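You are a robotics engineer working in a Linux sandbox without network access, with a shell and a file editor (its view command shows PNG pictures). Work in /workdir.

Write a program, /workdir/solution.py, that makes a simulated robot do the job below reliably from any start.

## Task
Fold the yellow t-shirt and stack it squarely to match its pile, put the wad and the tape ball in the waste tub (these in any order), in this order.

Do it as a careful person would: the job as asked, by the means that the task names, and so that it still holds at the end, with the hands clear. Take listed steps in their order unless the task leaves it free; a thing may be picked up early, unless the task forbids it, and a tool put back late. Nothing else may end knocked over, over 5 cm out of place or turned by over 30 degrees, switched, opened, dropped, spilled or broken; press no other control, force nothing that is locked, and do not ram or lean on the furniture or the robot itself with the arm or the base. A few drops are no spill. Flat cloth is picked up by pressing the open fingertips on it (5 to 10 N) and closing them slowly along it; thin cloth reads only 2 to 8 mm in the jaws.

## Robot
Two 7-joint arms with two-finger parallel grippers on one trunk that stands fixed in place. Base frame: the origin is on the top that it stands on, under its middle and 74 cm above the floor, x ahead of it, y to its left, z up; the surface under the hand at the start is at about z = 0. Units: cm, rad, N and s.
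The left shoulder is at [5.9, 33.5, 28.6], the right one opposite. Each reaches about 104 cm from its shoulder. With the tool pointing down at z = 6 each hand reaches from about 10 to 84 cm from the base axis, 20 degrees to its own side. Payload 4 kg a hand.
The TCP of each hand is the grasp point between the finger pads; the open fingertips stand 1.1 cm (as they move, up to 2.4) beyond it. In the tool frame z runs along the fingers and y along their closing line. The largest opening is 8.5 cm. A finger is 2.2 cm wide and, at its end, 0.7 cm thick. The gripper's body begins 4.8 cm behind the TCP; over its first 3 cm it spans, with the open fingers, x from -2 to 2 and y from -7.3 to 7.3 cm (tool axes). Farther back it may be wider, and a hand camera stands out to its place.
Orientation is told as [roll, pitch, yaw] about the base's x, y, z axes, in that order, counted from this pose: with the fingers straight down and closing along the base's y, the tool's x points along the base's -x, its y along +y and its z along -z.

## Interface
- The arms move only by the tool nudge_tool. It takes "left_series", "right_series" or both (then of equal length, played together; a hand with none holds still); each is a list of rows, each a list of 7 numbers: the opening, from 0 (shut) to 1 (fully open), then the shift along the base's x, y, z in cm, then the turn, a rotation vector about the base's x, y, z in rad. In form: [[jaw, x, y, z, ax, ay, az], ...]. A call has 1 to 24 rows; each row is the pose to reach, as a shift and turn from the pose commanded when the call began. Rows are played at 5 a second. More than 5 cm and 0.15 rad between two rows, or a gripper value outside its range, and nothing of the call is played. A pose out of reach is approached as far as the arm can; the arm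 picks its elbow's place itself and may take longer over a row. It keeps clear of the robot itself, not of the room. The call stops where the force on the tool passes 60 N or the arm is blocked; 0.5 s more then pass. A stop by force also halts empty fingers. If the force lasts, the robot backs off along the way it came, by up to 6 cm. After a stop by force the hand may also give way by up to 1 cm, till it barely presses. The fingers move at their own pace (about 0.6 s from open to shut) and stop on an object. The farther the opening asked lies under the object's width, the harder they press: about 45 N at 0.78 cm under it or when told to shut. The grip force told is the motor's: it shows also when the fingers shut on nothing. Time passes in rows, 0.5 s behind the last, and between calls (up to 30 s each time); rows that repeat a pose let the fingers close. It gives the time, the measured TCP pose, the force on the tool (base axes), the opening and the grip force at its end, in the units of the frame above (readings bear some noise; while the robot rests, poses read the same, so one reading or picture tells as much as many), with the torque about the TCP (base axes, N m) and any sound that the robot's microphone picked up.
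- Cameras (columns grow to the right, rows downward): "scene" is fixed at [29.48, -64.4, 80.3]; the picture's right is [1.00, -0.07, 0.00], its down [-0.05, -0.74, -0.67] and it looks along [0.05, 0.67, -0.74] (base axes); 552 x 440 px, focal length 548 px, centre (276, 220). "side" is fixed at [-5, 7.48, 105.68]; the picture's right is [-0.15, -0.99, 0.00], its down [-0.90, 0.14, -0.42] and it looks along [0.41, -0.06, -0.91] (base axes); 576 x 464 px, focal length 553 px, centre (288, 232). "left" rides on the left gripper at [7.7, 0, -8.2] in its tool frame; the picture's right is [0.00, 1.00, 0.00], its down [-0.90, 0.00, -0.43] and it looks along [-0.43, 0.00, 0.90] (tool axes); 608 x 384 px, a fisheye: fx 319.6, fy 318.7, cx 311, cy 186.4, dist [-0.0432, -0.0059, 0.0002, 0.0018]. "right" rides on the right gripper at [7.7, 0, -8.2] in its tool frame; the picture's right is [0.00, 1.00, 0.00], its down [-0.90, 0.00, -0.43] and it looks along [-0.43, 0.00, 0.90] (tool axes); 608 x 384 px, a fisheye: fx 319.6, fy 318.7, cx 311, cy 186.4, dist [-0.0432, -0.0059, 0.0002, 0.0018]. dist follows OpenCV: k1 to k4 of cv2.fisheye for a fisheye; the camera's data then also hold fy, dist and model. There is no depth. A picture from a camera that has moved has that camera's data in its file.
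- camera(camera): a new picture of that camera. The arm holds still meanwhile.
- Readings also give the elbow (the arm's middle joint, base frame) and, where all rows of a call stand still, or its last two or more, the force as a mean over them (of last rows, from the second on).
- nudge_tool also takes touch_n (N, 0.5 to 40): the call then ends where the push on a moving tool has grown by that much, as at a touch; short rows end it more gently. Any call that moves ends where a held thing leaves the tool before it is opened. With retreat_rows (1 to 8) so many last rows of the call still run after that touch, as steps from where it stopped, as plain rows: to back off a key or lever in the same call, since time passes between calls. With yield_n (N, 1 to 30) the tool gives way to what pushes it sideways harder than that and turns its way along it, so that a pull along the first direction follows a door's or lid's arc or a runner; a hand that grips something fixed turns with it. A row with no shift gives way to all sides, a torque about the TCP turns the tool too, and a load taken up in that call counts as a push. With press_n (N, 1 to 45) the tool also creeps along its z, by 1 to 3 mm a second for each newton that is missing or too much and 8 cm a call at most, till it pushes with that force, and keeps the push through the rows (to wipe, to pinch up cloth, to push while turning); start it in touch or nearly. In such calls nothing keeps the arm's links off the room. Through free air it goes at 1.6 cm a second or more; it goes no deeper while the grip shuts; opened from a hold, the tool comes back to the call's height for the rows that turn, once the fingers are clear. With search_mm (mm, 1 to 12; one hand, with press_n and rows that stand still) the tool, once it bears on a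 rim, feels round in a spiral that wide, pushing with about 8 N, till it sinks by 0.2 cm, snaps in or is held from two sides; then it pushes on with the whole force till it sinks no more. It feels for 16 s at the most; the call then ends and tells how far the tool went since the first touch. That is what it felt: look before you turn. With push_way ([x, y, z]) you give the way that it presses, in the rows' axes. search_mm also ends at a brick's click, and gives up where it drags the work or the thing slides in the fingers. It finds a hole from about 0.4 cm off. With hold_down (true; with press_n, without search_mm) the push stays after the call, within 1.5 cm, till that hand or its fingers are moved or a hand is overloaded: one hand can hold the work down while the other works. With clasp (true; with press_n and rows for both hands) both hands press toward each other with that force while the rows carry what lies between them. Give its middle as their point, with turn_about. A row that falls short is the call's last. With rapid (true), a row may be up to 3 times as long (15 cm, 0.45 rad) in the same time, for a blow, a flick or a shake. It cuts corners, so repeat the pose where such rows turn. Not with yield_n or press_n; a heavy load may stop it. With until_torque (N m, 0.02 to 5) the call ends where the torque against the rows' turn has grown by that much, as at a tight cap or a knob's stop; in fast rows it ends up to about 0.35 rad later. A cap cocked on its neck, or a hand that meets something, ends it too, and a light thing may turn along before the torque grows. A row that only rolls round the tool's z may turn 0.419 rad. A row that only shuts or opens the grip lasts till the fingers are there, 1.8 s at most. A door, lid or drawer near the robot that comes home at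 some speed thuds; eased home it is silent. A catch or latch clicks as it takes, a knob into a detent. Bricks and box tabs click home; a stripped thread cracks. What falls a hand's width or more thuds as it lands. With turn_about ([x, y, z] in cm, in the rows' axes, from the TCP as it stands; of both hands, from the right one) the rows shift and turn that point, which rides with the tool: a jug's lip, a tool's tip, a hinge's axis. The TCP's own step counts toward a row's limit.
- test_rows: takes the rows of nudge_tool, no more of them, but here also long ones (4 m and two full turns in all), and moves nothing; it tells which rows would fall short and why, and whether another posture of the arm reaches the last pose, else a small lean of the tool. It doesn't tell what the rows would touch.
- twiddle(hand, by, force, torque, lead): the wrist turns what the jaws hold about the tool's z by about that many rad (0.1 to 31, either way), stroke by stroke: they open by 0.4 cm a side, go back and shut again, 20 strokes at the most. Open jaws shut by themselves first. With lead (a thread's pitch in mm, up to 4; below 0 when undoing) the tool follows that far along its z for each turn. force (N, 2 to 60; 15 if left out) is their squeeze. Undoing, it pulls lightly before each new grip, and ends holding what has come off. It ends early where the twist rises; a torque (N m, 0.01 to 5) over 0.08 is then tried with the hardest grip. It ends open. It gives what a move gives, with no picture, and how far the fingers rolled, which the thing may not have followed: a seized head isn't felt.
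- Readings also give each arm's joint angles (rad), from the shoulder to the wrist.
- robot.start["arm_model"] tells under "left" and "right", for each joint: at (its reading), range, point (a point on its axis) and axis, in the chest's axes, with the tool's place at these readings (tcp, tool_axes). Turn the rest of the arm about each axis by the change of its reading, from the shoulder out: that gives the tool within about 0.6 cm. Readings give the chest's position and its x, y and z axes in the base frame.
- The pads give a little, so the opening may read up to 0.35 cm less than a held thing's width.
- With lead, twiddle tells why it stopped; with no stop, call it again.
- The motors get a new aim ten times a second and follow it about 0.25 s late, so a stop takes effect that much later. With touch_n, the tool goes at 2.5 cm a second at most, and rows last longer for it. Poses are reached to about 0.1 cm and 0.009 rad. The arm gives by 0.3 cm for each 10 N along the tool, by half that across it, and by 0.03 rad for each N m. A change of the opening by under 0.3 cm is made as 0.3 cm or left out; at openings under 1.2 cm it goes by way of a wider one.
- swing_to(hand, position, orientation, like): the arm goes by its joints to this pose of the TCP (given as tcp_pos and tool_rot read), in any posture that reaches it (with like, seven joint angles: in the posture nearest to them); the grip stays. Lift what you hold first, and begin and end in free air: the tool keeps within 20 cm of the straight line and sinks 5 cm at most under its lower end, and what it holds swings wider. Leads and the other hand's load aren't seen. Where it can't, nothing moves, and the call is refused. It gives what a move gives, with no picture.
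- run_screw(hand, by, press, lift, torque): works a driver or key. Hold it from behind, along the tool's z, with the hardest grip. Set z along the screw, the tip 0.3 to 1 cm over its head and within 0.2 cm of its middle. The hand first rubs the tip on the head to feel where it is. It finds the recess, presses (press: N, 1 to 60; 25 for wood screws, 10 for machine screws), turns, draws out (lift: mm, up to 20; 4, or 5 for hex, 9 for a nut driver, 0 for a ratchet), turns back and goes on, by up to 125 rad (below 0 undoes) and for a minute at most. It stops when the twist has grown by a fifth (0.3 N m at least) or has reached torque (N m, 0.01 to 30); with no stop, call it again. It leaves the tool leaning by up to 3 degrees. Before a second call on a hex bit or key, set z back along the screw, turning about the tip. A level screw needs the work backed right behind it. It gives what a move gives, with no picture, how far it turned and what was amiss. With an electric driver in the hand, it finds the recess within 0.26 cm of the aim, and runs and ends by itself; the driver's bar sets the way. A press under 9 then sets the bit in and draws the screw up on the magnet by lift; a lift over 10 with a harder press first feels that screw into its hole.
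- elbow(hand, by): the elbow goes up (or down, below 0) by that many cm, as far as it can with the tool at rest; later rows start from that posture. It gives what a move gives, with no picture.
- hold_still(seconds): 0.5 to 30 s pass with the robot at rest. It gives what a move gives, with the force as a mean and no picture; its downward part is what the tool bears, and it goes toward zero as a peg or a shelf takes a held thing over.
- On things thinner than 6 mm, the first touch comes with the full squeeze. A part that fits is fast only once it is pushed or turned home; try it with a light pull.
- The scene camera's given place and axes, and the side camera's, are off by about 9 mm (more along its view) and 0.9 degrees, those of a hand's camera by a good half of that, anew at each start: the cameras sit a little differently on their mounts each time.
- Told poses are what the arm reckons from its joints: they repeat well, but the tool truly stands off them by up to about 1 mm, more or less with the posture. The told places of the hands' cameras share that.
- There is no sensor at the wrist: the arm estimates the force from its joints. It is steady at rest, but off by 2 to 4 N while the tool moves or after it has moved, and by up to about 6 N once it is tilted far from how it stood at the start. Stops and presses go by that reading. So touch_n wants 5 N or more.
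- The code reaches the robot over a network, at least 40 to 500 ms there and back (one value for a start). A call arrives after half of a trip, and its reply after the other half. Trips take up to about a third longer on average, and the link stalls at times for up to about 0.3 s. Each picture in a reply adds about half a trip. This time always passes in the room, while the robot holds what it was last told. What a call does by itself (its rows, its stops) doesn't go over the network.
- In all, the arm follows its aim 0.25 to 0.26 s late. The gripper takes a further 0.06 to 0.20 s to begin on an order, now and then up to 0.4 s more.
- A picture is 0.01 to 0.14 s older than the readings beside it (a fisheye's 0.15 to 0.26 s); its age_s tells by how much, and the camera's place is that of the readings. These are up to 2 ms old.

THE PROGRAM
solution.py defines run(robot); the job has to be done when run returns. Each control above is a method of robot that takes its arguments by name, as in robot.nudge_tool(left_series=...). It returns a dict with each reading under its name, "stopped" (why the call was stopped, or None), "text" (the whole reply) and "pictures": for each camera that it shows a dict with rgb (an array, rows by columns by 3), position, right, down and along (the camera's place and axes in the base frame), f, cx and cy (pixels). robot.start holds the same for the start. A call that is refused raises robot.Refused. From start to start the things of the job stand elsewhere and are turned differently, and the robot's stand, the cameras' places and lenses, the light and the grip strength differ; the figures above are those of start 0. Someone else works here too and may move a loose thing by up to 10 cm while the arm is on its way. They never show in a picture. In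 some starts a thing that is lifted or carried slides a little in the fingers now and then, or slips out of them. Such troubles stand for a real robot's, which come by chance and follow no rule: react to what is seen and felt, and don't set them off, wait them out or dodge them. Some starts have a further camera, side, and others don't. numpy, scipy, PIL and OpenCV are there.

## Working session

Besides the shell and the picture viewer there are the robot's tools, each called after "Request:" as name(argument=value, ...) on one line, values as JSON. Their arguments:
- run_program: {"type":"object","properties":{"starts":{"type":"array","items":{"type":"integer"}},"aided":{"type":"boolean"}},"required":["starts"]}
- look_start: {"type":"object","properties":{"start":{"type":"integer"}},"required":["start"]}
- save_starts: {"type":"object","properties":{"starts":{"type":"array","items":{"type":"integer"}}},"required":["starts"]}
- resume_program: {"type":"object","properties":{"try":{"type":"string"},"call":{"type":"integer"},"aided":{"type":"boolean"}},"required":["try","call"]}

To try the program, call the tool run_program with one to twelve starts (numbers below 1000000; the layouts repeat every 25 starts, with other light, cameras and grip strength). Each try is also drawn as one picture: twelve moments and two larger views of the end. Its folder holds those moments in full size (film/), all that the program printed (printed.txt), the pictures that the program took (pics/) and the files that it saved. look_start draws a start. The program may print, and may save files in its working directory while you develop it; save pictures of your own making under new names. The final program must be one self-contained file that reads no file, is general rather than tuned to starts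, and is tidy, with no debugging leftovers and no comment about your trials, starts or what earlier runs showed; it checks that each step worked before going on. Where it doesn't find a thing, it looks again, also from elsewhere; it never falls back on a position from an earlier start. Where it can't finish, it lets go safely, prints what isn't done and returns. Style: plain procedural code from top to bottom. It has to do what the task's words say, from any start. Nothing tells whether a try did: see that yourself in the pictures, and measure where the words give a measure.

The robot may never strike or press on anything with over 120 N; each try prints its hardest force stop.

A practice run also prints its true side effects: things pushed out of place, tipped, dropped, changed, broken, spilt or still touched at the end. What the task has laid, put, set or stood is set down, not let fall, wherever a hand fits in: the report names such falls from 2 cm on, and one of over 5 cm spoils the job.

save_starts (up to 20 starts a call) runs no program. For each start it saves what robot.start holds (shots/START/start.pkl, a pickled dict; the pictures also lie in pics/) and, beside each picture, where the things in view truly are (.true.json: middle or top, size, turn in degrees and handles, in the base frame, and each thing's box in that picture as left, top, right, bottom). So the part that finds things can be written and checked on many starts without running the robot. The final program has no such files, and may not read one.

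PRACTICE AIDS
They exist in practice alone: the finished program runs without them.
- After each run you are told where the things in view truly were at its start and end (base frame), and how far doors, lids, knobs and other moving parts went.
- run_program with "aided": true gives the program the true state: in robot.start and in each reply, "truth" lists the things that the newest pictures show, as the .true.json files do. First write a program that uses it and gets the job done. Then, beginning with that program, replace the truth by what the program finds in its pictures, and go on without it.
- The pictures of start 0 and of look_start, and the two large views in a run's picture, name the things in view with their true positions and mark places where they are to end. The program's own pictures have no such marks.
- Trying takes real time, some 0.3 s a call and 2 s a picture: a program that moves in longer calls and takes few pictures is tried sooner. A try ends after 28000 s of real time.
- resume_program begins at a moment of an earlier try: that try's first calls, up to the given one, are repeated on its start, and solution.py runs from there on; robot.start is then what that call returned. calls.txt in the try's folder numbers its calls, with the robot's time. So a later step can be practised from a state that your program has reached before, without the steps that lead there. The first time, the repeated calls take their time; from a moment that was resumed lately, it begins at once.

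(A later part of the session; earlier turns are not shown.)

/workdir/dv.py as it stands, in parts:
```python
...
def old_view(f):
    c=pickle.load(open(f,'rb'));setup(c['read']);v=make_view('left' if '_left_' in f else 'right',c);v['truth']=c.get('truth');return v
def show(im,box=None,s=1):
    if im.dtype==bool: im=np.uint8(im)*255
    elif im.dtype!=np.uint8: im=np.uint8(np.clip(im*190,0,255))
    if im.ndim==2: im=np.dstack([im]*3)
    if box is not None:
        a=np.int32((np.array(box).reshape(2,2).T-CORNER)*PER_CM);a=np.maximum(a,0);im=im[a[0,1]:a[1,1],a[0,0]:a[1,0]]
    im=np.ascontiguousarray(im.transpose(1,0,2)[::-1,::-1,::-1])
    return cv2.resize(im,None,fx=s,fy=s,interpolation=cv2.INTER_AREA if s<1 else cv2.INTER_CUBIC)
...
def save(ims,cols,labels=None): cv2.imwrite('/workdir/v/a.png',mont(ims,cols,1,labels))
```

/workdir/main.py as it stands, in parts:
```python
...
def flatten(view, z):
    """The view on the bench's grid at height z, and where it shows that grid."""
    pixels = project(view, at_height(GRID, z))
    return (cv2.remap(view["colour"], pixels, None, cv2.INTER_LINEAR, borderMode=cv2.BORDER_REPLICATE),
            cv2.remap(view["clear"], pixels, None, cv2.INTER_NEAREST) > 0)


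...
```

```bash
cd /workdir && cat p2.py p3.py
```

```text
# ---------------------------------------------------------------------------- seeing

def past_fingers(right, down):
    """Whether pixels, counted from a hand picture's centre, see past the open gripper."""
    fingers = (down > 42) & (abs(right) > 84 - 0.1 * down) & (abs(right) < 115 + 0.9 * down)
    return (np.hypot(right, down) < 295) & (abs(down) < 180) & ~fingers


def make_view(hand, picture):
    """A picture with the bench's colour taken as white, and a mask of where the robot is not."""
    rgb = np.float32(picture["rgb"])
    view = {"hand": hand, "place": np.array(picture["position"], float), "lens": picture,
            "axes": np.array([picture["right"], picture["down"], picture["along"]], float)}
    rows, columns = np.indices(rgb.shape[:2])
    right, down = columns - picture["cx"], rows - picture["cy"]
    angle = np.hypot(right, down) / picture["f"] + 1e-6
    rays = np.dstack([right, down, angle * picture["f"] / np.tan(angle + 0.05 * angle ** 3)])
    rays = rays / norm(rays)[..., None] @ view["axes"]
    clear = angle < 0.96
    for arm in HANDS:
        for ball in arm_balls(arm, state["pose"][arm], read(arm, "elbow"))[12 * (arm == hand):]:
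            toward = ball[:3] - view["place"]
            clear &= rays @ toward < np.sqrt(max(toward @ toward - (ball[3] + 1) ** 2, 0))
    pale = rgb[clear & (rgb.min(2) > 0.7 * rgb.max(2))]
    white = np.median(pale[pale.sum(1) >= np.median(pale.sum(1))], 0)
    colour = rgb / white
    gripper = ~past_fingers(right, down) & (colour.max(2) < 0.55) & (np.ptp(colour, 2) < 0.1)
    return {**view, "colour": colour, "clear": np.uint8(clear & ~grow(gripper, 0.5))}


def take_view(hand):
    return make_view(hand, state["robot"].camera(camera=hand)["pictures"][hand])


def camera_pose(view, errors=None):
    """The camera's place and axes, with the error of its mount taken out."""
    error = (errors or state["mount"])[view["hand"]]
    return view["place"] + error[:3] @ view["axes"], rotation(error[3:]).T @ view["axes"]


def project(view, points):
    place, axes = camera_pose(view)
    lens, local = view["lens"], (points - place) @ axes.T
    off_axis = np.maximum(norm(local[..., :2]), 1e-9)
    angle = np.arctan2(off_axis, local[..., 2])
    scale = angle * np.polyval([*lens["dist"][::-1], 1], angle ** 2) / off_axis
    pixels = local[..., :2] * scale[..., None] * [lens["f"], lens["fy"]] + [lens["cx"], lens["cy"]]
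    return np.float32(pixels - 0.5)


def flatten(view, z):
    """The view on the bench's grid at height z, and where it shows that grid."""
    pixels = project(view, at_height(GRID, z))
    return (cv2.remap(view["colour"], pixels, None, cv2.INTER_LINEAR, borderMode=cv2.BORDER_REPLICATE),
            cv2.remap(view["clear"], pixels, None, cv2.INTER_NEAREST) > 0)


def calibrate(views):
    """The errors of the cameras' mounts that make the rays to common features meet."""
    sift = cv2.SIFT_create(1500, contrastThreshold=0.012, enable_precise_upscale=True)
    features = []
    for view in views:
        colour, seen = flatten(view, 4)
        grey = np.uint8(np.clip(180 * colour.mean(2), 0, 255))
        keys, marks = sift.detectAndCompute(grey, np.uint8(shrink(seen, 1.6)))
        if len(keys) > 1:
            points = at_height(CORNER + np.array([key.pt for key in keys]) / PER_CM, 4)
            place, axes = camera_pose(view)
            rays = (points - place) @ axes.T
            features.append((view, points, rays / norm(rays)[:, None], marks))
    pairs = []
    for one, two in itertools.combinations(features, 2):
        matches = [(best.queryIdx, best.trainIdx)
                   for best, second in cv2.BFMatcher().knnMatch(one[3], two[3], k=2)
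                   if best.distance < 0.7 * second.distance
                   and norm(one[1][best.queryIdx] - two[1][best.trainIdx]) < 5]
        if matches and norm(one[0]["place"] - two[0]["place"]) > 4:
            first, second = np.transpose(matches)
            pairs.append((one[0], one[2][first], two[0], two[2][second]))

    def errors(x):
        return dict(zip(HANDS, x.reshape(2, 6) * [0.3, 0.3, 0.4, 0.006, 0.006, 0.006]))

    def residuals(x, tolerance):
        misses = [x]
        for view_a, rays_a, view_b, rays_b in pairs:
            (from_a, axes_a), (from_b, axes_b) = (camera_pose(v, errors(x)) for v in (view_a, view_b))
            a, b = rays_a @ axes_a, rays_b @ axes_b
            across_a, across_b = np.cross(from_b - from_a, a), np.cross(from_b - from_a, b)
            miss = (across_a * b).sum(1) / np.hypot(norm(across_a), norm(across_b)) / tolerance
            misses.append(np.sign(miss) * np.sqrt(2 * np.log1p(miss ** 2)))
        return np.concatenate(misses)

    x = np.zeros(12)
    for tolerance in (0.01, 0.003, 0.0015):
        x = least_squares(residuals, x, args=(tolerance,)).x
    state["mount"] = errors(x)


def disc(radius):
    return cv2.getStructuringElement(cv2.MORPH_ELLIPSE, (2 * round(radius * PER_CM) + 1,) * 2)


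def grow(mask, radius):
    return cv2.dilate(np.uint8(mask), disc(radius)) > 0


def shrink(mask, radius):
    return cv2.erode(np.uint8(mask), disc(radius)) > 0


def filled(outline):
    cells = np.int32(np.round((outline - CORNER) * PER_CM))
    return cv2.fillPoly(np.zeros(GRID.shape[:2], np.uint8), [cells], 1) > 0


def sample(layer, points):
    cells = np.moveaxis((points - CORNER)[..., ::-1] * PER_CM, -1, 0)
    return ndimage.map_coordinates(np.float32(layer), cells, order=1, mode="nearest")


def area(outline):
    return cv2.contourArea(np.float32(outline))


def centre(outline):
    moments = cv2.moments(np.float32(outline))
    return np.array([moments["m10"], moments["m01"]]) / moments["m00"]


def outlines(mask, least):
    """Anticlockwise outlines of the mask's parts that are over `least` cm2, largest first."""
    found = cv2.findContours(np.uint8(mask), cv2.RETR_EXTERNAL, cv2.CHAIN_APPROX_NONE)[0]
    found = [CORNER + cells[::-1, 0] / PER_CM for cells in found]
    return sorted((outline for outline in found if area(outline) > least), key=area, reverse=True)


def is_yellow(colour):
    red, green, blue = np.moveaxis(colour, -1, 0)
    return grow(shrink((blue < 0.6 * green) & (green > 0.68 * red) & (green < red), 0.2), 0.2)


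def is_grey(colour):
    return colour.min(-1) > 0.8 * colour.max(-1)


def is_bench(colour):
    return is_grey(colour) & (colour.mean(-1) > 0.5)


def printed_part(colour, outline):
    """Where the garment's print shows inside its outline."""
    return shrink(filled(outline), 0.5) & (colour[..., 2] > 0.8 * colour[..., 1])


def square_corners(outline, leg):
    """The outline's right-angled corners with straight legs: (flaw, place, way along each leg)."""
    closed = np.vstack([outline, outline[:1]])
    along = np.r_[0, np.cumsum(norm(np.diff(closed, axis=0)))]
    points = np.column_stack([np.interp(np.arange(0, along[-1], 0.1), along, c) for c in closed.T])
    points = ndimage.gaussian_filter1d(points, 1.5, axis=0, mode="wrap")
    ahead, behind = (np.roll(points, shift, 0) - points for shift in (-20, 20))
    angle = (heading(behind.T) - heading(ahead.T)) % (2 * np.pi)
    sharpest = angle == ndimage.minimum_filter1d(angle, 30, mode="wrap")
    corners = []
    for i in np.flatnonzero(sharpest & (angle < 2.4)):
        legs = [points.take(i + sign * np.arange(3 + leg, 10 * leg, dtype=int), 0, mode="wrap")
                for sign in (1, -1)]
        fits = [np.linalg.svd(part - part.mean(0), full_matrices=False) for part in legs]
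        ways = np.array([fit.Vh[0] * np.sign(fit.Vh[0] @ (part[-1] - part[0]))
                         for fit, part in zip(fits, legs)])
        if abs(ways[0] @ ways[1]) < 0.6:
            back = np.linalg.solve(ways.T * [1, -1], legs[0].mean(0) - legs[1].mean(0))[0]
            place = legs[0].mean(0) - back * ways[0]
            crooked = sum(fit.S[1] / fit.S[0] for fit in fits)
            blunt = norm(points - place).min() / leg
            corners.append((abs(ways[0] @ ways[1]) + 2 * crooked + blunt, place, ways))
    return corners


def blur(layer, width):
    return cv2.GaussianBlur(np.float32(layer), (0, 0), width * PER_CM)


def merged(views, heights, measure):
    """Per cell, the views' median of a measure's least value over the heights; nan where unseen."""
    layers = []
    for view in views:
        flats = [flatten(view, z) for z in heights]
        layers.append(np.min([np.where(seen, measure(colour), np.nan) for colour, seen in flats], 0))
    return np.ma.median(np.ma.masked_invalid(layers), 0).filled(np.nan)


# ---------------------------------------------------------------------------- looking

def out_of_the_way(hand, place):
    """A resting pose in which the arm leaves a place free."""
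    choices = []
    for azimuth in np.radians(np.arange(-60, 91, 10)):
        xy = shoulder(hand)[:2] + 42 * unit(azimuth)
        q = pose(xy, 20, easy_yaw(hand, xy) + SIDE[hand] * 0.7, 0, state["pose"][hand][6])
        distance = norm(np.linspace(shoulder(hand)[:2], xy, 5)[2:] - place).min()
        blocked = max(beyond_walls(arm_balls(hand, q)).max() + 1.5, 0)
        choices.append((5 * blocked - min(distance, 38) + 0.05 * norm(xy - place), q))
    return min(choices, key=lambda choice: choice[0])[1]


def hidden_share(q, points):
    """The share of the points that the camera of a hand in this pose would not show."""
    x, y, z = ((at_height(points, 1) - q[:3]) @ tool_axes(q) - CAMERA).T
    down, along = -0.9 * x - 0.43 * z, -0.43 * x + 0.9 * z
    scale = 315 * np.arctan2(np.hypot(y, down), along) / np.hypot(y, down)
    return 1 - past_fingers(y * scale, down * scale).mean()


def look_at(points, height, attempt=0):
    """A view of the points from above; every further attempt looks from somewhere else."""
    middle = (points.min(0) + points.max(0)) / 2
    over = middle + 4 * min(attempt, 2) * unit(2.4 * attempt)
    choices = []
    for hand in HANDS:
        rest = {OTHER[hand]: out_of_the_way(OTHER[hand], middle)}
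        for turn, back in itertools.product((0, -0.7, 0.7, -1.5, 1.5), (0, 0.22)):
            yaw = easy_yaw(hand, over) + turn
            q = pose(over + back * height * unit(yaw), height, yaw, -(0.2 + back) * unit(yaw), 8.5)
            q[:3] -= tool_axes(q) @ CAMERA
            eased, cost = ease({hand: q}, others=rest)
            slant = norm((q[:3] + tool_axes(eased[hand]) @ CAMERA)[:2] - over) / height
            cost += 20 * hidden_share(eased[hand], points) + 8 * slant ** 2 + 0.2 * abs(turn)
            choices.append((cost, hand, {hand: q, **rest}))
    _, hand, goals = min(choices, key=lambda choice: choice[0])
    travel(goals)
    return take_view(hand)


def ring(middle, radius):
    return middle + radius * unit(np.linspace(0, 2 * np.pi, 16, endpoint=False)).T


def fit_tub(views):
    """The frame of the dark grey box of the tub's size, or None."""
    dark = merged(views, (0, TUB_HEIGHT), lambda colour: 1 - colour.max(2))
    tinted = merged(views, (3,), lambda colour: blur(np.ptp(colour, 2) / (colour.max(2) + 0.05), 0.5))
    cores = outlines(shrink(grow((dark > 0.38) & (tinted < 0.2), 0.7), 4.5), 5)
    dark = blur(np.nan_to_num(dark, nan=0.5), 0.15)
    inside, outside = (np.concatenate(np.linspace(corners, np.roll(corners, 1, 0), 14)[2:-2])
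                       for corners in (box(np.zeros(3), TUB_SIZE + more) for more in (-1, 1)))
    fits = []
    for core in cores:
        frame = np.r_[centre(core), 0]
        for reach, turn in ((4, QUARTER), (1, 0.12)):
            shifts = np.dstack(np.meshgrid(*[np.linspace(-reach, reach, 15)] * 2)).reshape(-1, 1, 2)
            tried = []
            for turned in frame + np.linspace(-turn, turn, 25)[:, None] * UP:
                steps = (sample(dark, on_bench(turned, inside) + shifts)
                         - sample(dark, on_bench(turned, outside) + shifts))
                contrast = np.minimum(steps, 0.2).mean(1)
                tried.append((contrast.max(), turned + np.r_[shifts[contrast.argmax(), 0], 0]))
            contrast, frame = max(tried, key=lambda fit: fit[0])
        fits.append((contrast, frame))
    return max([(0.09, None)] + fits, key=lambda fit: fit[0])[1]


def fit_pile(view):
    """The frame (headed for the collar) and size of the square yellow stack with a print, or None."""
    colour, seen = flatten(view, PILE_HEIGHT - 1)
    footprint = is_yellow(colour) & grow(is_yellow(flatten(view, 1)[0]), 0.2)
    for outline in outlines(shrink(grow(footprint, 0.6), 0.6), 300):
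        printed = GRID[printed_part(colour, outline)]
        if len(printed) > 20 * PER_CM ** 2 and sample(shrink(seen, 0.5), outline).min() > 0.5:
            frame, size = rectangle(outline, heading(centre(outline) - printed.mean(0)))
            if area(outline) > 0.85 * size.prod() and size.max() < 27:
                return frame, size
    return None


def fit_litter(name, views, allowed):
    """The place of the brown ball or of the white crumpled wad within the allowed cells, or None."""
    def brown(colour):
        red, green, blue = np.moveaxis(colour, -1, 0)
        mask = (blue < 0.55 * red) & (green < 0.7 * red) & (red > 0.2)
        return blur(mask, 1.2) - 1.5 * blur(mask, 4)

    def crumpled(colour):
        plain = ~grow(shrink(~is_bench(colour), 0.5), 1.7)
        grey = blur(colour.mean(2), 0.15)
        creases = np.minimum(abs(grey - blur(grey, 0.5)) / 0.03, 1) * plain
        return blur(creases, 1.2) - 1.5 * blur(creases, 4)

    score = np.nan_to_num(merged(views, (1.8,), crumpled if name == "wad" else brown)) * allowed
    if score.max() < 0.2:
        return None
    peak = GRID[np.unravel_index(score.argmax(), score.shape)]
    return GRID[(norm(GRID - peak) < 4) & (score > 0.4 * score.max())].mean(0)


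def bare_bench(views):
    """The cells that show as bench, joined to the part in front of the robot."""
    bare = shrink(merged(views, (0,), is_bench) >= 0.5, 3)
    parts = ndimage.label(bare)[0]
    nearby = parts[bare & (norm(GRID - [35, 0]) < 25)]
    return grow(parts == np.bincount(nearby, minlength=2).argmax(), 3)


def set_walls(tub, heap, bench):
    """Limits for the arms: the far side of the tub, and a little past the bench's bare part."""
    forward, left = frame_axes(tub)
    ahead = GRID[bench & (GRID @ left < tub[:2] @ left) & (GRID @ left > heap @ left)] @ forward
    state["walls"] = np.array([[*left, tub[:2] @ left + TUB_SIZE[1] / 2 + 2.5],
                               [*forward, np.percentile(ahead, 97) + 13],
                               [*-left, max(49, 36 - heap @ left)]])


def inside_walls(margin):
    return (GRID @ state["walls"][:, :2].T < state["walls"][:, 2] - margin).all(2)


def map_room(views, heap):
    """How far each cell is from the nearest thing that the shirt has to keep clear of."""
    free = (merged(views, (0,), is_bench) >= 0.5) | (norm(GRID - heap) < 11)
    free |= grow(merged(views, (0,), is_yellow) > 0, 1.5) & (norm(GRID - heap) < 20)
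    free = shrink(grow(free, 0.7), 0.7) & inside_walls(np.array([0, 10, 0]))
    free &= ~filled(box(*state["pile"]))
    for foot in (shoulder("left"), shoulder("right"), MAST_BALLS[0]):
        distance = norm(GRID - foot[:2])
        free = (free | (distance < 9)) & (distance > 5.5)
    for name in LITTER:
        place = fit_litter(name, views, inside_walls(np.array([2, 12, 2])) & ~filled(box(*state["pile"])))
        state[name] = place
        if place is not None:
            free &= norm(GRID - place) > LITTER_RADIUS
    inward, outward = (ndimage.distance_transform_edt(mask) for mask in (free, ~free))
    state["room"] = (inward - outward) / PER_CM
```

```bash
cd /workdir && cat dv.py ed.py t7.py && cat exp_fold.py exp_stack.py
```

```text
import pickle,glob,numpy as np,cv2,types,sys,time
from mont import mont
np.set_printoptions(suppress=True,precision=2,linewidth=200)
def build():
    src=''.join(open(f'/workdir/p{i}.py').read() for i in range(1,9) if glob.glob(f'/workdir/p{i}.py'))
    open('/workdir/main.py','w').write(src.rstrip()+'\n')
build()
import main as M
from main import *
def setup(read):
    state.update(reading=read,shoulder={'left':np.array([6,33,28.58]),'right':np.array([6,-33,28.58])},chest=np.array([0,0,28.58]))
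    state.setdefault('mount',{h:np.zeros(6) for h in HANDS});state.setdefault('walls',np.array([[0,1,46.]]))
    state['pose']={h:measured_pose(h,8.5) for h in HANDS};state['wanted']=dict(state['pose'])
def old_view(f):
    c=pickle.load(open(f,'rb'));setup(c['read']);v=make_view('left' if '_left_' in f else 'right',c);v['truth']=c.get('truth');return v
def show(im,box=None,s=1):
    if im.dtype==bool: im=np.uint8(im)*255
    elif im.dtype!=np.uint8: im=np.uint8(np.clip(im*190,0,255))
    if im.ndim==2: im=np.dstack([im]*3)
    if box is not None:
        a=np.int32((np.array(box).reshape(2,2).T-CORNER)*PER_CM);a=np.maximum(a,0);im=im[a[0,1]:a[1,1],a[0,0]:a[1,0]]
    im=np.ascontiguousarray(im.transpose(1,0,2)[::-1,::-1,::-1])
    return cv2.resize(im,None,fx=s,fy=s,interpolation=cv2.INTER_AREA if s<1 else cv2.INTER_CUBIC)
def draw(im,P,col=(1.3,0,0),closed=True,t=1):
    P=np.int32(np.round((np.atleast_2d(P)[:,:2]-CORNER)*PER_CM))
    if len(P)==1: cv2.circle(im,tuple(P[0].tolist()),2*t,col,-1)
    else: cv2.polylines(im,[P],closed,col,t)
def save(ims,cols,labels=None): cv2.imwrite('/workdir/v/a.png',mont(ims,cols,1,labels))
import glob
def rep(a,b,n=1):
    hit=[f for f in sorted(glob.glob('/workdir/p[0-9].py')) if a in open(f).read()]
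    assert len(hit)==1 or (n==0 and hit),(a,hit)
    for f in hit:
        s=open(f).read();assert n==0 or s.count(a)==n,(a,s.count(a));open(f,'w').write(s.replace(a,b))
def fn(src):
    """replace whole top-level functions by name"""
    import re
    for part in re.split(r'\n\n\n(?=def )',src.strip('\n')):
        name=re.match(r'def (\w+)',part)[1]
        for f in sorted(glob.glob('/workdir/p[0-9].py')):
            s=open(f).read();m=re.search(r'^def '+name+r'\(.*?(?=\n\n\n|\n*\Z)',s,re.S|re.M)
            if m: open(f,'w').write(s[:m.start()]+part+s[m.end():]);last=(f,part);break
        else:
            s=open(last[0]).read();open(last[0],'w').write(s.replace(last[1],last[1]+'\n\n\n'+part));last=(last[0],part)
def rm(name):
    import re
    for f in sorted(glob.glob('/workdir/p[0-9].py')):
        s=open(f).read();m=re.search(r'\n\n\ndef '+name+r'\(.*?(?=\n\n\n|\n*\Z)',s,re.S)
        if m: open(f,'w').write(s[:m.start()]+s[m.end():]);return
    assert 0,name
from dv import *
ims=[]
for n in (0,1,4,8,12,13,16,18):
    V,state['mount']=pickle.load(open(f'runs/010_start{n}/V.pk','rb'));t0=time.time()
    old_view(glob.glob(f'runs/010_start{n}/s001*')[0])
    T={t['name']:t for v in V for t in v['truth'] if 'centre' in t and not(t['name'].startswith('folded') and t['centre'][2]<2)}
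    err=lambda n,f:None if f is None else (f[:2]-T[n]['centre'][:2]).round(1)
    tub=fit_tub(V);heap=np.array(T['yellow t-shirt']['centre'][:2])
    P=[p for p in map(fit_pile,V) if p];tp=T['folded yellow t-shirt']
    state['pile']=(np.r_[tp['centre'][:2],np.radians(tp['yaw']+90)],np.array([22.9,18.9]))
    set_walls(tub,heap,bare_bench(V));map_room(V,heap)
    print(n,round(time.time()-t0),'tub',err('waste tub',tub),np.degrees(tub[2]).round(1),state['walls'][:,2],[err(k,state[k]) for k in LITTER],[(err('folded yellow t-shirt',f),round(np.degrees(wrap(f[2]-state['pile'][0][2]))),s.round(1)) for f,s in P])
    pickle.dump({k:state[k] for k in('room','walls','pile')}|{'heap':heap,'T':T},open(f'runs/010_start{n}/room.pk','wb'))
    col=np.dstack([np.nan_to_num(merged(V,(0,),lambda c:c[...,i])) for i in range(3)]).astype(np.float32)
    col[state['room']>0]*=[.7,1,.7];draw(col,box(tub,TUB_SIZE),t=2);ims.append(show(col,None,.5))
save(ims,4)
import sys,os
sys.path.insert(0,'/workdir')
from lib import *
V=int(os.getcwd().split('start')[-1])//25%6
A=rad(90)
def look(tag):
    path({'left':[W([40,15],25,lean=0)],'right':[eye('right',[35,-22],55,rad(180))]});log('look')
    snap('right',tag);tr()
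def grab(w):
    path({h:[W(w[h][0],12,w[h][1],0,3)] for h in w})
    for h in w: elbow(h)
    path({h:[W(w[h][0],12,w[h][1],0,3),W(z=0.7)] for h in w});log('down')
    (fastpinch if V in(1,3) else pinch)(list(w))
def release(hs):
    path({h:[W(jaw=3),W(z=3),W(z=12)] for h in hs});log('rel')
def arc(p,q,tilt,n=6):
    d=(q-p)/np.linalg.norm(q-p);R=np.linalg.norm(q-p)/2
    return [W((p+q)/2-d*R*np.cos(t),0.3+0.8*R*np.sin(t)+0.7*t/np.pi,lean=-d*tilt*t/np.pi) for t in np.linspace(0,np.pi,n+1)[1:]]
def run(robot):
    init(robot)
    a=np.array([50.6,-36.2]);b=np.array([35.3,-21.8])
    print(S['r']['right_joint angles'])
    path({'right':[W(yaw=rad(-200))],'left':[W(yaw=rad(200))]},turn=.4);log('roll');print(S['r']['right_joint angles'])
    swing('right',W(a,16,rad(-240),0));swing('left',W(b,16,rad(280),0));log('a')
    path({h:[W(z=8,jaw=3),W(z=0.6)] for h in HANDS});log('down')
    (fastpinch if V in(1,3) else pinch)(HANDS)
    path({'right':[W([45,-40],20),W([50,-42],40,rad(-270))],'left':[W([40,-12],20),W([50,-1],40,rad(270))]},3);log('up')
    path(seq(two([50,-22],A,23.5,40),two([58,-22],A,23,36),two([58,-22],A,23,29),two([30,-22],A,23,4),two([27,-22],A,23,1)),3);log('laid')
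    release(HANDS);look('1')
    c=np.array(shirt()['own_corners'])[:,:2]
    grab({'left':(c[0]+[-1,-1.5],rad(270)),'right':(c[1]+[-1,1.5],rad(-270))})
    if V<4:
        path(seq(two([42,-23],A,14,24),two([30,-23],A,14,36),two([24,-23],A,14,48)),3.5);log('up')
    else:
        path(seq(two([42,-23],A,14,24),two([36,-23],A,14,46),two([58,-23],A,14,46),two([58,-23],A,14,42),two([26,-23],A,14,8)),3.5);log('up')
        if V==4:
            snap('scene','raw');tr()
            path(seq(two([45,-23],A,14,36),two([45,-23],A,14,46),two([24,-23],A,14,46)),3.5);log('up')
    if V<5:
        path(seq(two([19,-23],A,14,46),two([19,-23],A,14,42),two([55,-23],A,14,5),two([60,-23],A,14,1)),3);log('laid')
    else:
        path(seq(two([18,-23],A,14,1)),3);release(HANDS);look('2a')
        n=np.array(shirt()['neck'][:2])
        grab({'left':(n+[-2,9.5],rad(280)),'right':(n+[-2,-9.5],rad(-280))})
        path(seq(two([50,-23],A,9.5,24),two([56,-23],A,9.5,45),two([60,-23],A,9.5,43),two([60,-23],A,9.5,39),two([27,-23],A,9.5,5),two([21,-23],A,9.5,1)),3);log('laid')
    release(HANDS);look('2')
    if V>=4:return
    c=np.array(shirt()['own_corners'])[:,:2];m=(c[0]+c[1])/2;u=m-shirt()['neck'][:2];u/=np.linalg.norm(u);v=np.array([-u[1],u[0]])
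    P=lambda s,w:m+(s-43.5)*u+w*v
    tilt=rad(30) if V in(1,2) else 0
    for sg,own,oth in((1,'left','right'),(-1,'right','left')):
        hem=(P(41.5,sg*14.6),P(41.5,sg*4.8));slv=(P(10,sg*17),P(10,sg*2.6))
        if V<2:
            grab({own:(slv[0],rad(180*SIDE[own])),oth:(hem[0],rad(180*SIDE[oth]-(40 if oth=='left' else 0)))})
            path({own:arc(*slv,tilt),oth:arc(*hem,tilt)},3);log('fold');release(HANDS);look('f')
        else:
            for t in ((hem,slv) if V==2 else (slv,hem)):
                grab({'right':(t[0],rad(-180))})
                path({'right':arc(*t,tilt)},3);log('fold');release(['right']);look('f')
import sys,os
sys.path.insert(0,'/workdir')
from lib import *
LEAN=.15
def look(tag,c=[35,-22],z=55):
    path({'left':[W([45,20],25,lean=0)],'right':[eye('right',c,z,rad(180))]});log('look')
    p=snap('right',tag);tr();return p
def pair(c,a,half,z,tilt=0,**k):
    if half==0: return {'right':W(p=c,z=z,yaw=a-rad(270),lean=tilt*unit(a),**k)}
    return {h:W(p=np.array(c)+SIDE[h]*half*unit(a+np.pi/2),z=z,yaw=a+SIDE[h]*rad(270),lean=-SIDE[h]*LEAN*unit(a+np.pi/2)+tilt*unit(a),**k) for h in HANDS}
def release(hs):
    path({h:[W(jaw=3),W(z=S['q'][h][2]+3),W(z=S['q'][h][2]+12)] for h in hs});log('rel')
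def run(robot):
    init(robot);print(time.ctime())
    hs=HANDS;u=unit(0);v=unit(np.pi/2);g=np.array([61.8,-22.2]);half=6.3
    path(seq(pair(g,0,16,14,jaw=3.4)))
    for h in HANDS: elbow(h)
    path(seq(pair(g,0,half,8)))
    scoop({h:scoop_poses(g+SIDE[h]*half*v,u,2.2,.3,.12,-SIDE[h]*LEAN*v) for h in hs})
    path(seq(*[pair([x,-22.5],0,6.3,z) for x,z in((56,7),(50,13),(43,16),(36,13.5),(30,8),(26.5,3.5))]),3);log('half')
    release(HANDS);p=look('h',[32,-22],40)
    c,a,(L,Wd)=rect(blob(p,[30,-22]),0);print(c,a,L,Wd)
    half=6.8;u=unit(a);v=unit(a+np.pi/2)
    g=c+L/2*u
    path(seq(pair(g,a,half*2.5,14,jaw=4.4)))
    for h in hs: elbow(h)
    path(seq(pair(g,a,half,8,-.35)))
    scoop({h:scoop_poses(g+SIDE[h]*half*v,u,3.2,.8,.35,-SIDE[h]*LEAN*v) for h in hs})
    half=7
    path(seq(pair(g-[6,0],a,half,12),pair(g-[14,0],a,half,21),pair(g-[16,0],a,half,28)),3);log('up')
    a=rad(30);c=np.array([27.2,19.1]);u=unit(a);v=unit(a+np.pi/2);d=9
    path(seq(pair(c+(11.5+d)*u,a,half,29)),3);log('over');snap('scene','raw');tr()
    path(seq(*[pair(c+(s+d)*u,a,half,z) for s,z in((11.5,22),(8,20),(2,16),(-4,11),(-8.5,5.5))]),2.5);log('put')
    path({h:[W(jaw=3),W(S['q'][h][:2]-2*u,7),W(z=16)] for h in hs})
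    path({'right':[W([40,-15],25,lean=0)],'left':[eye('left',c+6*u,44,rad(180))]});log('look')
    p=snap('left','p');tr()
    g=c+(d-11.7)*u
    path({'left':[W([30,45],30,lean=0)],'right':[W(g,14,a-rad(270),0,4)]});elbow('right')
    scoop({'right':[w+[0,0,4.4,0,0,0,0] for w in scoop_poses(g,-u,2.8,.4,.25,.2*v)]});snap('scene','raw')
    q=S['q']['right'][:2].copy()
    path({'right':[W(q-u,5.8),W(q-(d-.5)*u,5.8),W(z=5.3)]},1.5);log('drag')
    path({'right':[W(jaw=2.5),W(q-(d+1.5)*u,7),W(z=16)]})
    path({'right':[W([40,-15],25,lean=0)],'left':[eye('left',c+3*u,40,rad(180))]});log('look')
    snap('left','p');tr()
    go('left',p=[30,45],z=30,lean=0);snap('scene','raw');print(time.ctime())
```

```bash
cd /workdir && cat lib.py
```

```text
import time, pickle
import numpy as np, cv2
from scipy.spatial.transform import Rotation as Rot
import builtins
def print(*a):
    with open('log.txt','a') as f: builtins.print(*a,file=f)
R0=np.diag([-1.,1.,-1.])
HANDS=('left','right')
SIDE={'left':1,'right':-1}
SHOULDER={'left':np.array([6.,33.,28.6]),'right':np.array([6.,-33.,28.6])}
TIP=2.4
S={'n':0}
rad=np.radians
def unit(a): return np.array([np.cos(a),np.sin(a)])
def ang(v): return np.arctan2(v[1],v[0])
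def wrap(a): return (a+np.pi)%(2*np.pi)-np.pi
def xyz(p,z): return np.array([p[0],p[1],z],float)
def azim(h,p): return ang(np.asarray(p)[:2]-SHOULDER[h][:2])
def inrange(h,p,yaw):
    mid=azim(h,p)+SIDE[h]*np.pi
    return mid+wrap(yaw-mid)
def lean_rot(l): return Rot.from_rotvec([l[1],-l[0],0])
def full_lean(h,q):
    out=q[:2]-SHOULDER[h][:2];r=np.linalg.norm(out);out=out/r
    need=min(0.028*(np.hypot(r-22,q[2]+2)-47),1.1)
    most=(r-27+0.2*min(q[2],40))/33
    have=q[4:6]@out
    return q[4:6]+(max(need,min(have,most))-have)*out
def posture(h,q,swivel=0.0):
    """joint angles with the elbow up, swivelled to the arm's own side"""
    p,r=tool(h,q);d=r.apply([0,0,-1.]);w=p-31*d-SHOULDER[h];D=np.clip(np.linalg.norm(w),15,73.4);u=w/np.linalg.norm(w)
    up=np.array([0,0,1.])-u[2]*u;up=Rot.from_rotvec(-SIDE[h]*swivel*u).apply(up/np.linalg.norm(up))
    a=np.arccos((D*D+42.1**2-31.4**2)/(2*D*42.1));e=np.cos(a)*u+np.sin(a)*up
    f=w-42.1*e;f/=np.linalg.norm(f);n=np.cross(up,u)
    j=Rot.from_matrix(np.c_[np.cross(n,e),n,e]).as_euler('ZYZ')
    k=Rot.from_matrix(np.c_[np.cross(n,f),n,f].T@r.as_matrix()@R0).as_euler('ZYZ')
    s=-SIDE[h]
    return np.array([s*j[0],j[1],-s*j[2],np.arccos(e@f),-s*k[0],k[1],wrap(np.pi-s*k[2])])
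def swing(h,w,swivel=0.2):
    q=np.where(np.isnan(w),S['q'][h],w);q[6]=S['q'][h][6]
    p,r=tool(h,q);like=posture(h,q,swivel)
    S['r']=S['robot'].swing_to(hand=h,position=p.tolist(),orientation=r.as_euler('xyz').tolist(),like=like.tolist())
    S['q'][h]=q
    print('   swing',like.round(2),S['r'][h+'_joint angles'],S['r'][h+'_elbow'])
def tool(h,q):
    r=lean_rot(full_lean(h,q))*Rot.from_rotvec([0,0,q[3]])
    return q[:3]-TIP*r.apply([0,0,-1.]),r
def pos(h): return np.array(S['r'][h+'_tcp_pos'],float)
def rot(h): return Rot.from_euler('xyz',S['r'][h+'_tool_rot'])
def tip(h): return pos(h)+TIP*rot(h).apply([0,0,-1.])
def sync(h,jaw):
    r=rot(h);d=r.apply([0,0,-1.])
    l=d[:2]/max(np.hypot(*d[:2]),1e-9)*np.arccos(np.clip(-d[2],-1,1))
    yaw=(lean_rot(l).inv()*r).as_rotvec()[2]
    guess=azim(h,tip(h))+SIDE[h]*(np.pi-S['r'][h+'_joint angles'][6])
    S['q'][h]=np.r_[tip(h),guess+wrap(yaw-guess),l,jaw]
def init(robot):
    S['robot']=robot; S['r']=robot.start; S['t0']=time.time();S['q']={}
    S['truth']=robot.start.get('truth')
    for h in HANDS:
        w=robot.start[h+'_width']
        sync(h,0 if w<1.3 else min(w,8.5))
def log(tag):
    r=S['r']
    print(f"{tag}: t={r['time_s']:.1f} wall={time.time()-S['t0']:.0f} {r['stopped'] or ''}",*[f"| {h[0]} {tip(h).round(1).tolist()} j7={r[h+'_joint angles'][6]:.1f} F{r[h+'_contact_force']} w{r[h+'_width']}" for h in HANDS])
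def nudge(**k):
    S['r']=S['robot'].nudge_tool(**k)
    S['bad']=bool(S['r']['stopped']) or 'out of reach' in S['r']['text']
    for l in S['r']['text'].split('\n'):
        if not(l.startswith(('left_','right_','chest','time_s')) or 'joints allow' in l): print('   !',l[:260])
    return S['r']
def W(p=None,z=None,yaw=None,lean=None,jaw=None):
    q=np.full(7,np.nan)
    if p is not None: q[:len(p)]=p
    if z is not None: q[2]=z
    if yaw is not None: q[3]=yaw
    if lean is not None: q[4:6]=lean
    if jaw is not None: q[6]=jaw
    return q
def path(ways,step=4.5,turn=0.14,**k):
    cur={h:S['q'][h].copy() for h in ways}
    seq={h:[] for h in ways}
    for i in range(len(next(iter(ways.values())))):
        nx={h:np.where(np.isnan(ways[h][i]),cur[h],ways[h][i]) for h in ways}
        n=max(1,max(int(np.ceil(max(np.linalg.norm((nx[h]-cur[h])[:3])/step,np.linalg.norm((nx[h]-cur[h])[3:6])/turn))) for h in ways))
        last={h:tool(h,cur[h]) for h in ways};t=0
        while t<1-1e-9:
            dt=min(1/n,1-t)
            for _ in range(12):
                qs={h:cur[h]+(nx[h]-cur[h])*(t+dt) for h in ways}
                ts={h:tool(h,qs[h]) for h in ways}
                if all(np.linalg.norm(ts[h][0]-last[h][0])<=max(step,4.5)*1.02 and (ts[h][1]*last[h][1].inv()).magnitude()<=turn*1.02 for h in ways):break
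                dt*=0.8
            t+=dt;last=ts
            for h in ways: seq[h].append((*ts[h],qs[h]))
        cur=nx
    return play(seq,**k)
def play(seq,**k):
    N=len(next(iter(seq.values())))
    base={h:(pos(h),rot(h)) for h in seq}
    m=3 if k.get('rapid') else 1
    if any(np.linalg.norm(seq[h][0][0]-base[h][0])>4.95*m or (seq[h][0][1]*base[h][1].inv()).magnitude()>0.149*m for h in seq):
        for h in seq:
            p,r,q=seq[h][0]
            seq[h].insert(0,((p+base[h][0])/2,Rot.from_rotvec((r*base[h][1].inv()).as_rotvec()/2)*base[h][1],q))
        N+=1
    a=0
    while a<N:
        b=a+1
        while b<min(N,a+24) and all((seq[h][b][1]*base[h][1].inv()).magnitude()<2.65 for h in seq): b+=1
        args={h+'_series':[[float(np.clip(q[6]/8.5,0,1)),*map(float,p-base[h][0]),*map(float,(r*base[h][1].inv()).as_rotvec())] for p,r,q in seq[h][a:b]] for h in seq}
        nudge(**args,**k)
        for h in seq:
            base[h]=seq[h][b-1][:2]; S['q'][h]=seq[h][b-1][2].copy()
        if S['bad'] or any(np.linalg.norm(pos(h)-base[h][0])>1.5 for h in seq):
            for h in seq: sync(h,S['q'][h][6])
            print('   ! short');return False
        a=b
    return True
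def go(h,step=4.5,**k): return path({h:[W(**k)]},step)
def snap(cam,tag=''):
    r=S['robot'].camera(camera=cam); p=r['pictures'][cam]
    S['n']+=1
    p=dict(p); p['truth']=r.get('truth'); p['read']={k:v for k,v in S['r'].items() if k not in('pictures','truth','text','arm_model')}
    if r.get('truth') is not None: S['truth']=r['truth']
    pickle.dump(p,open(f"s{S['n']:03d}_{cam}_{tag}.pkl",'wb'))
    return p
def thing(n):
    for t in S.get('truth') or []:
        if t['name']==n and 'centre' in t: return t
def shirt(): return thing('yellow t-shirt')
def tr(tag=''):
    t=shirt()
    if t: print('   TRUE',tag,t['own_corners'],'neck',t['neck'],'open',t['lies_open'],'top',t['top_z'],'c',t['centre'])
def pinch(hs,force=7):
    nudge(**{h+'_series':[[S['q'][h][6]/8.5*f,0,0,0,0,0,0] for f in (1,1,1,1,.5,0)] for h in hs},press_n=force)
    for h in hs: S['q'][h][6]=0; S['q'][h][:3]=tip(h)
    log('pinch')
def eye(h,p,z,yaw):
    """hand pose that has the camera at p,z looking down"""
    u=unit(yaw)
    return W(p=np.asarray(p[:2])+2.3*u,z=z-12.9,yaw=inrange(h,p,yaw),lean=-0.45*u,jaw=8.5)
def project(cam,P):
    d=np.asarray(P,float)-cam['position']
    x,y,z=d@cam['right'],d@cam['down'],d@cam['along']
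    if cam.get('model')=='fisheye':
        r=np.maximum(np.hypot(x,y),1e-9);t=np.arctan2(r,z);k=cam['dist']
        s=t*(1+k[0]*t**2+k[1]*t**4+k[2]*t**6+k[3]*t**8)/r
    else: s=1/np.maximum(z,1e-6)
    return np.stack([cam['cx']+cam['f']*x*s,cam['cy']+cam.get('fy',cam['f'])*y*s],-1)
def ortho(cam,x0,x1,y0,y1,z=0.2,ppc=8):
    X,Y=np.meshgrid(np.arange(x1,x0,-1/ppc),np.arange(y1,y0,-1/ppc),indexing='ij')
    uv=project(cam,np.stack([X,Y,np.full_like(X,z)],-1)).astype(np.float32)
    return cv2.remap(np.ascontiguousarray(cam['rgb']),uv[...,0]-.5,uv[...,1]-.5,cv2.INTER_CUBIC)
def two(c,a,half,z,**k):
    return {h:W(p=np.array(c)+SIDE[h]*half*unit(a),z=z,**k) for h in HANDS}
def seq(*l): return {h:[w[h] for w in l] for h in l[0]}
def elbow(h):
    e0=S['r'][h+'_elbow'];t=S['r']['time_s']
    try: S['r']=S['robot'].elbow(hand=h,by=30)
    except S['robot'].Refused as e: print('   refused',e)
    print('   elbow',h,e0,S['r'][h+'_elbow'],round(S['r']['time_s']-t,1),S['r'][h+'_joint angles'],S['r']['text'].split('\n')[-3][:150])
def fastpinch(hs):
    z=0.05
    path({h:[W(z=z),W(z=z-.01),W(z=z+.03,jaw=2),W(z=z+.08,jaw=1),W(z=z+.12,jaw=0),W(z=z+.15),W(z=z+.18),W(z=z+.21)] for h in hs})
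    log('fastpinch')
def yellow(im):
    r,g,b=np.moveaxis(im.astype(np.float32),-1,0)
    return (g-b>0.36*g+4)&(g>0.66*r)&(g<1.0*r)
def blob(cam,near,z=1.0,ppc=5):
    box=(near[0]-35,near[0]+35,near[1]-35,near[1]+35)
    m=cv2.morphologyEx(yellow(ortho(cam,*box,z,ppc)).astype(np.uint8),cv2.MORPH_OPEN,np.ones((3,3)))
    cs=[c[:,0] for c in cv2.findContours(m,cv2.RETR_EXTERNAL,cv2.CHAIN_APPROX_NONE)[0] if cv2.contourArea(c)>100*ppc*ppc]
    cs=[np.c_[box[1]-c[:,1]/ppc,box[3]-c[:,0]/ppc] for c in cs]
    return min(cs,key=lambda c:np.linalg.norm(c.mean(0)-near[:2]))
def rect(P,a0):
    (cx,cy),(w,h),a=cv2.minAreaRect(P.astype(np.float32));a=rad(a)
    k=np.round(wrap(a0-a)/(np.pi/2));a=wrap(a+k*np.pi/2)
    return np.array([cx,cy]),a,((w,h) if k%2==0 else (h,w))
def short(w): return 5.7-np.sqrt(5.7**2-(w/2-.6)**2)
def scoop_poses(e,n,depth,thick,tilt,side=(0,0),gap=1.2):
    """fingertip poses: the inner finger stays depth inside the edge e, the outer one sweeps the table"""
    out=[];s=np.linalg.norm(side)
    for w in [*np.arange(depth+gap,1.3,-.5),0]:
        v=max(w,1.0)
        z=max((v/2+.7)*np.sin(tilt)+.05,thick-v/2*np.sin(tilt))-short(v)+1.0*s
        out.append(W(e+(v/2*np.cos(tilt)-depth)*n,z,lean=-tilt*n+side,jaw=w))
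    return out
def scoop(P):
    hs=list(P)
    path({h:[P[h][0]+[0,0,3,0,0,0,0],P[h][0]+[0,0,1,0,0,0,0],P[h][0]] for h in hs});log('down')
    path({h:P[h][1:-1] for h in hs});log('swept')
    path({h:[P[h][-1]]*3 for h in hs});log('scoop')
```

View /workdir/start0/pics/000_side.png

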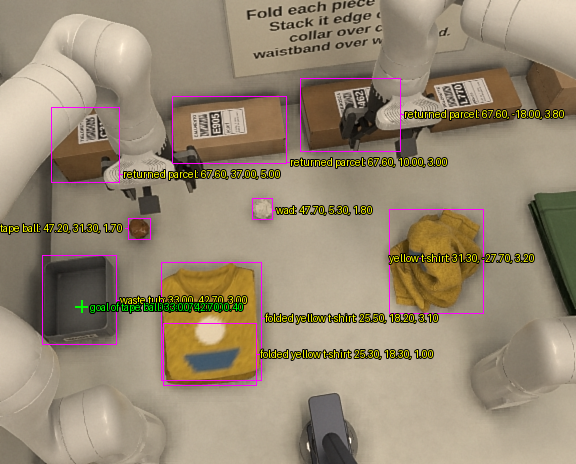

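```bash
cd /workdir && ls runs runs/011_start3 runs/013_start3 runs/016_start3 runs/010_start0; cat mont.py lg.sh t2.py; nproc; free -g
```

```text
runs:
003_start3
004_start3
005_start3
006_start28
006_start3
006_start53
006_start78
007_start3
008_start3
009_start3
010_start0
010_start1
010_start12
010_start13
010_start16
010_start18
010_start4
010_start8
011_start103
011_start128
011_start28
011_start3
011_start53
011_start78
012_start3
013_start3
014_start3
015_start3
016_start3
017_start1
018_start1
019_start1

runs/010_start0:
V.pk
calls.txt
film
film.png
log.txt
pics
printed.txt
room.pk
s001_left_.pkl
s002_right_.pkl
s003_left_.pkl
s004_right_.pkl
s005_left_.pkl
s006_right_.pkl
s007_right_.pkl
solution.py

runs/011_start3:
calls.txt
film
film.png
log.txt
pics
printed.txt
s001_right_1.pkl
s002_right_2.pkl
s003_right_f.pkl
s004_right_f.pkl
solution.py

runs/013_start3:
calls.txt
film
film.png
log.txt
pics
printed.txt
s001_right_h.pkl
s002_scene_raw.pkl
s003_side_raw.pkl
s004_scene_raw.pkl
s005_left_p.pkl
s006_side_raw.pkl
solution.py

runs/016_start3:
calls.txt
film
film.png
log.txt
pics
printed.txt
s001_right_h.pkl
s002_scene_raw.pkl
s003_left_p.pkl
s004_scene_raw.pkl
s005_left_p.pkl
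s006_scene_raw.pkl
solution.py
import sys,cv2,numpy as np
def mont(ims,cols,scale=1.0,labels=None):
    ims=[cv2.resize(i,None,fx=scale,fy=scale,interpolation=cv2.INTER_AREA if scale<1 else cv2.INTER_CUBIC) for i in ims]
    h=max(i.shape[0] for i in ims);w=max(i.shape[1] for i in ims)
    rows=(len(ims)+cols-1)//cols
    o=np.zeros((rows*h,cols*w,3),np.uint8)
    for k,i in enumerate(ims):
        if i.ndim==2:i=cv2.cvtColor(i,cv2.COLOR_GRAY2BGR)
        i=i.copy()
        if labels: cv2.putText(i,str(labels[k]),(4,16),0,0.55,(0,0,255),2)
        o[k//cols*h:k//cols*h+i.shape[0],k%cols*w:k%cols*w+i.shape[1]]=i
    return o
if __name__=='__main__':
    out,cols,sc=sys.argv[1],int(sys.argv[2]),float(sys.argv[3])
    fs=sys.argv[4:]
    cv2.imwrite(out,mont([cv2.imread(f) for f in fs],cols,sc,[f[-28:] for f in fs]))
for d in "$@"; do grep -v '^   elbow\|^rel\|^look' $d/log.txt | sed 's/ j7=[-0-9.]*//g; s/ wall=[0-9]*//; s/, /,/g' | cut -c1-200; done
import json,glob,numpy as np
for s in range(25):
    T={}
    for f in glob.glob(f'shots/{s}/pics/*.true.json'):
        d=json.load(open(f))
        d=d if isinstance(d,list) else d.get('things',d)
        for t in d:
            if 'centre' in t:
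                if t['name']=='folded yellow t-shirt' and t['centre'][2]<2: continue
                T[t['name']]=t
    g=lambda n:tuple(round(x) for x in T[n]['centre'][:2]) if n in T else None
    p=T.get('folded yellow t-shirt')
    a=(p['yaw']+90+180)%360-180;u=np.array([np.cos(np.radians(a)),np.sin(np.radians(a))]);c=np.array(p['centre'][:2])
    print(s,'pile',g('folded yellow t-shirt'),round(a),'bot',(c-11.5*u).round(),'top',(c+11.5*u).round(),'heap',g('yellow t-shirt'),'tub',g('waste tub'),'wad',g('wad'),'ball',g('tape ball'))
2
               total        used        free      shared  buff/cache   available
Mem:               3           0           3           0           0           3
Swap:              0           0           0
```

```bash
cd /workdir && python t2.py && cat > t8.py <<'E'
from dv import *
ims=[];L=[]
for f in sorted(glob.glob('runs/011_*/s0*right*.pkl')):
    v=old_view(f);col,seen=flatten(v,0.3);col=col.copy();col[~seen]*=.5
    ims.append(show(col,(8,72,-52,8),.62));L.append(f[14:-4].replace('right',''))
save(ims,6,L)
E
python t8.py
```

```text
0 pile (26, 18) -2 bot [14. 19.] top [37. 18.] heap (31, -28) tub (33, 43) wad (48, 5) ball (47, 31)
1 pile (20, 52) 9 bot [ 8. 50.] top [31. 53.] heap (35, 2) tub (38, 73) wad (57, 34) ball (63, 46)
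2 pile (29, 32) 23 bot [18. 27.] top [39. 36.] heap (40, -19) tub (38, 53) wad (54, 27) ball (49, 40)
3 pile (27, 19) 30 bot [17. 13.] top [37. 25.] heap (44, -29) tub (38, 43) wad (48, 14) ball (53, 30)
4 pile (28, 37) 26 bot [18. 32.] top [39. 42.] heap (43, -10) tub (38, 63) wad (61, 28) ball (56, 42)
5 pile (24, 14) 18 bot [13. 11.] top [35. 18.] heap (33, -30) tub (38, 43) wad (43, 11) ball (56, 11)
6 pile (28, 43) -5 bot [16. 44.] top [39. 42.] heap (41, 1) tub (38, 73) wad (54, 67) ball (48, 35)
7 pile (27, 20) 0 bot [16. 20.] top [39. 20.] heap (32, -30) tub (38, 43) wad (58, 24) ball (48, 13)
8 pile (21, 12) -15 bot [10. 15.] top [33.  9.] heap (39, -34) tub (38, 38) wad (47, 10) ball (60, 19)
9 pile (22, 14) -16 bot [11. 17.] top [33. 10.] heap (34, -28) tub (38, 43) wad (46, 30) ball (45, 21)
10 pile (28, 17) 23 bot [17. 13.] top [38. 21.] heap (44, -25) tub (38, 48) wad (46, 18) ball (50, 26)
11 pile (26, 26) 5 bot [14. 25.] top [37. 27.] heap (39, -19) tub (38, 53) wad (57, 39) ball (47, 23)
12 pile (33, 33) -21 bot [23. 37.] top [44. 29.] heap (10, -14) tub (57, 39) wad (45, 11) ball (56, 22)
13 pile (31, 33) -48 bot [23. 42.] top [39. 25.] heap (9, -12) tub (57, 39) wad (42, 15) ball (49, 1)
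14 pile (22, 15) 4 bot [10. 14.] top [33. 16.] heap (42, -28) tub (38, 43) wad (48, 13) ball (58, 19)
15 pile (22, 12) 18 bot [11.  8.] top [33. 15.] heap (34, -29) tub (38, 43) wad (51, 19) ball (54, 8)
16 pile (28, 17) -23 bot [17. 21.] top [38. 12.] heap (34, -34) tub (33, 38) wad (52, 2) ball (55, 21)
17 pile (21, 52) 6 bot [10. 51.] top [33. 53.] heap (39, 2) tub (38, 73) wad (53, 42) ball (49, 54)
18 pile (31, 34) -28 bot [20. 40.] top [41. 29.] heap (9, -13) tub (57, 39) wad (48, 20) ball (58, 10)
19 pile (30, 19) -18 bot [19. 23.] top [41. 16.] heap (42, -28) tub (38, 43) wad (58, 23) ball (49, 23)
20 pile (26, 16) 10 bot [14. 14.] top [37. 18.] heap (30, -24) tub (33, 48) wad (48, 18) ball (40, 33)
21 pile (27, 18) -21 bot [16. 23.] top [38. 14.] heap (45, -29) tub (38, 43) wad (46, 10) ball (56, 11)
22 pile (29, 33) 7 bot [17. 32.] top [40. 34.] heap (34, -19) tub (38, 53) wad (56, 22) ball (60, 34)
23 pile (26, 18) 8 bot [15. 17.] top [38. 20.] heap (42, -28) tub (38, 43) wad (49, 28) ball (53, 18)
24 pile (28, 20) -23 bot [17. 25.] top [38. 16.] heap (43, -29) tub (38, 43) wad (48, 4) ball (53, 27)
```

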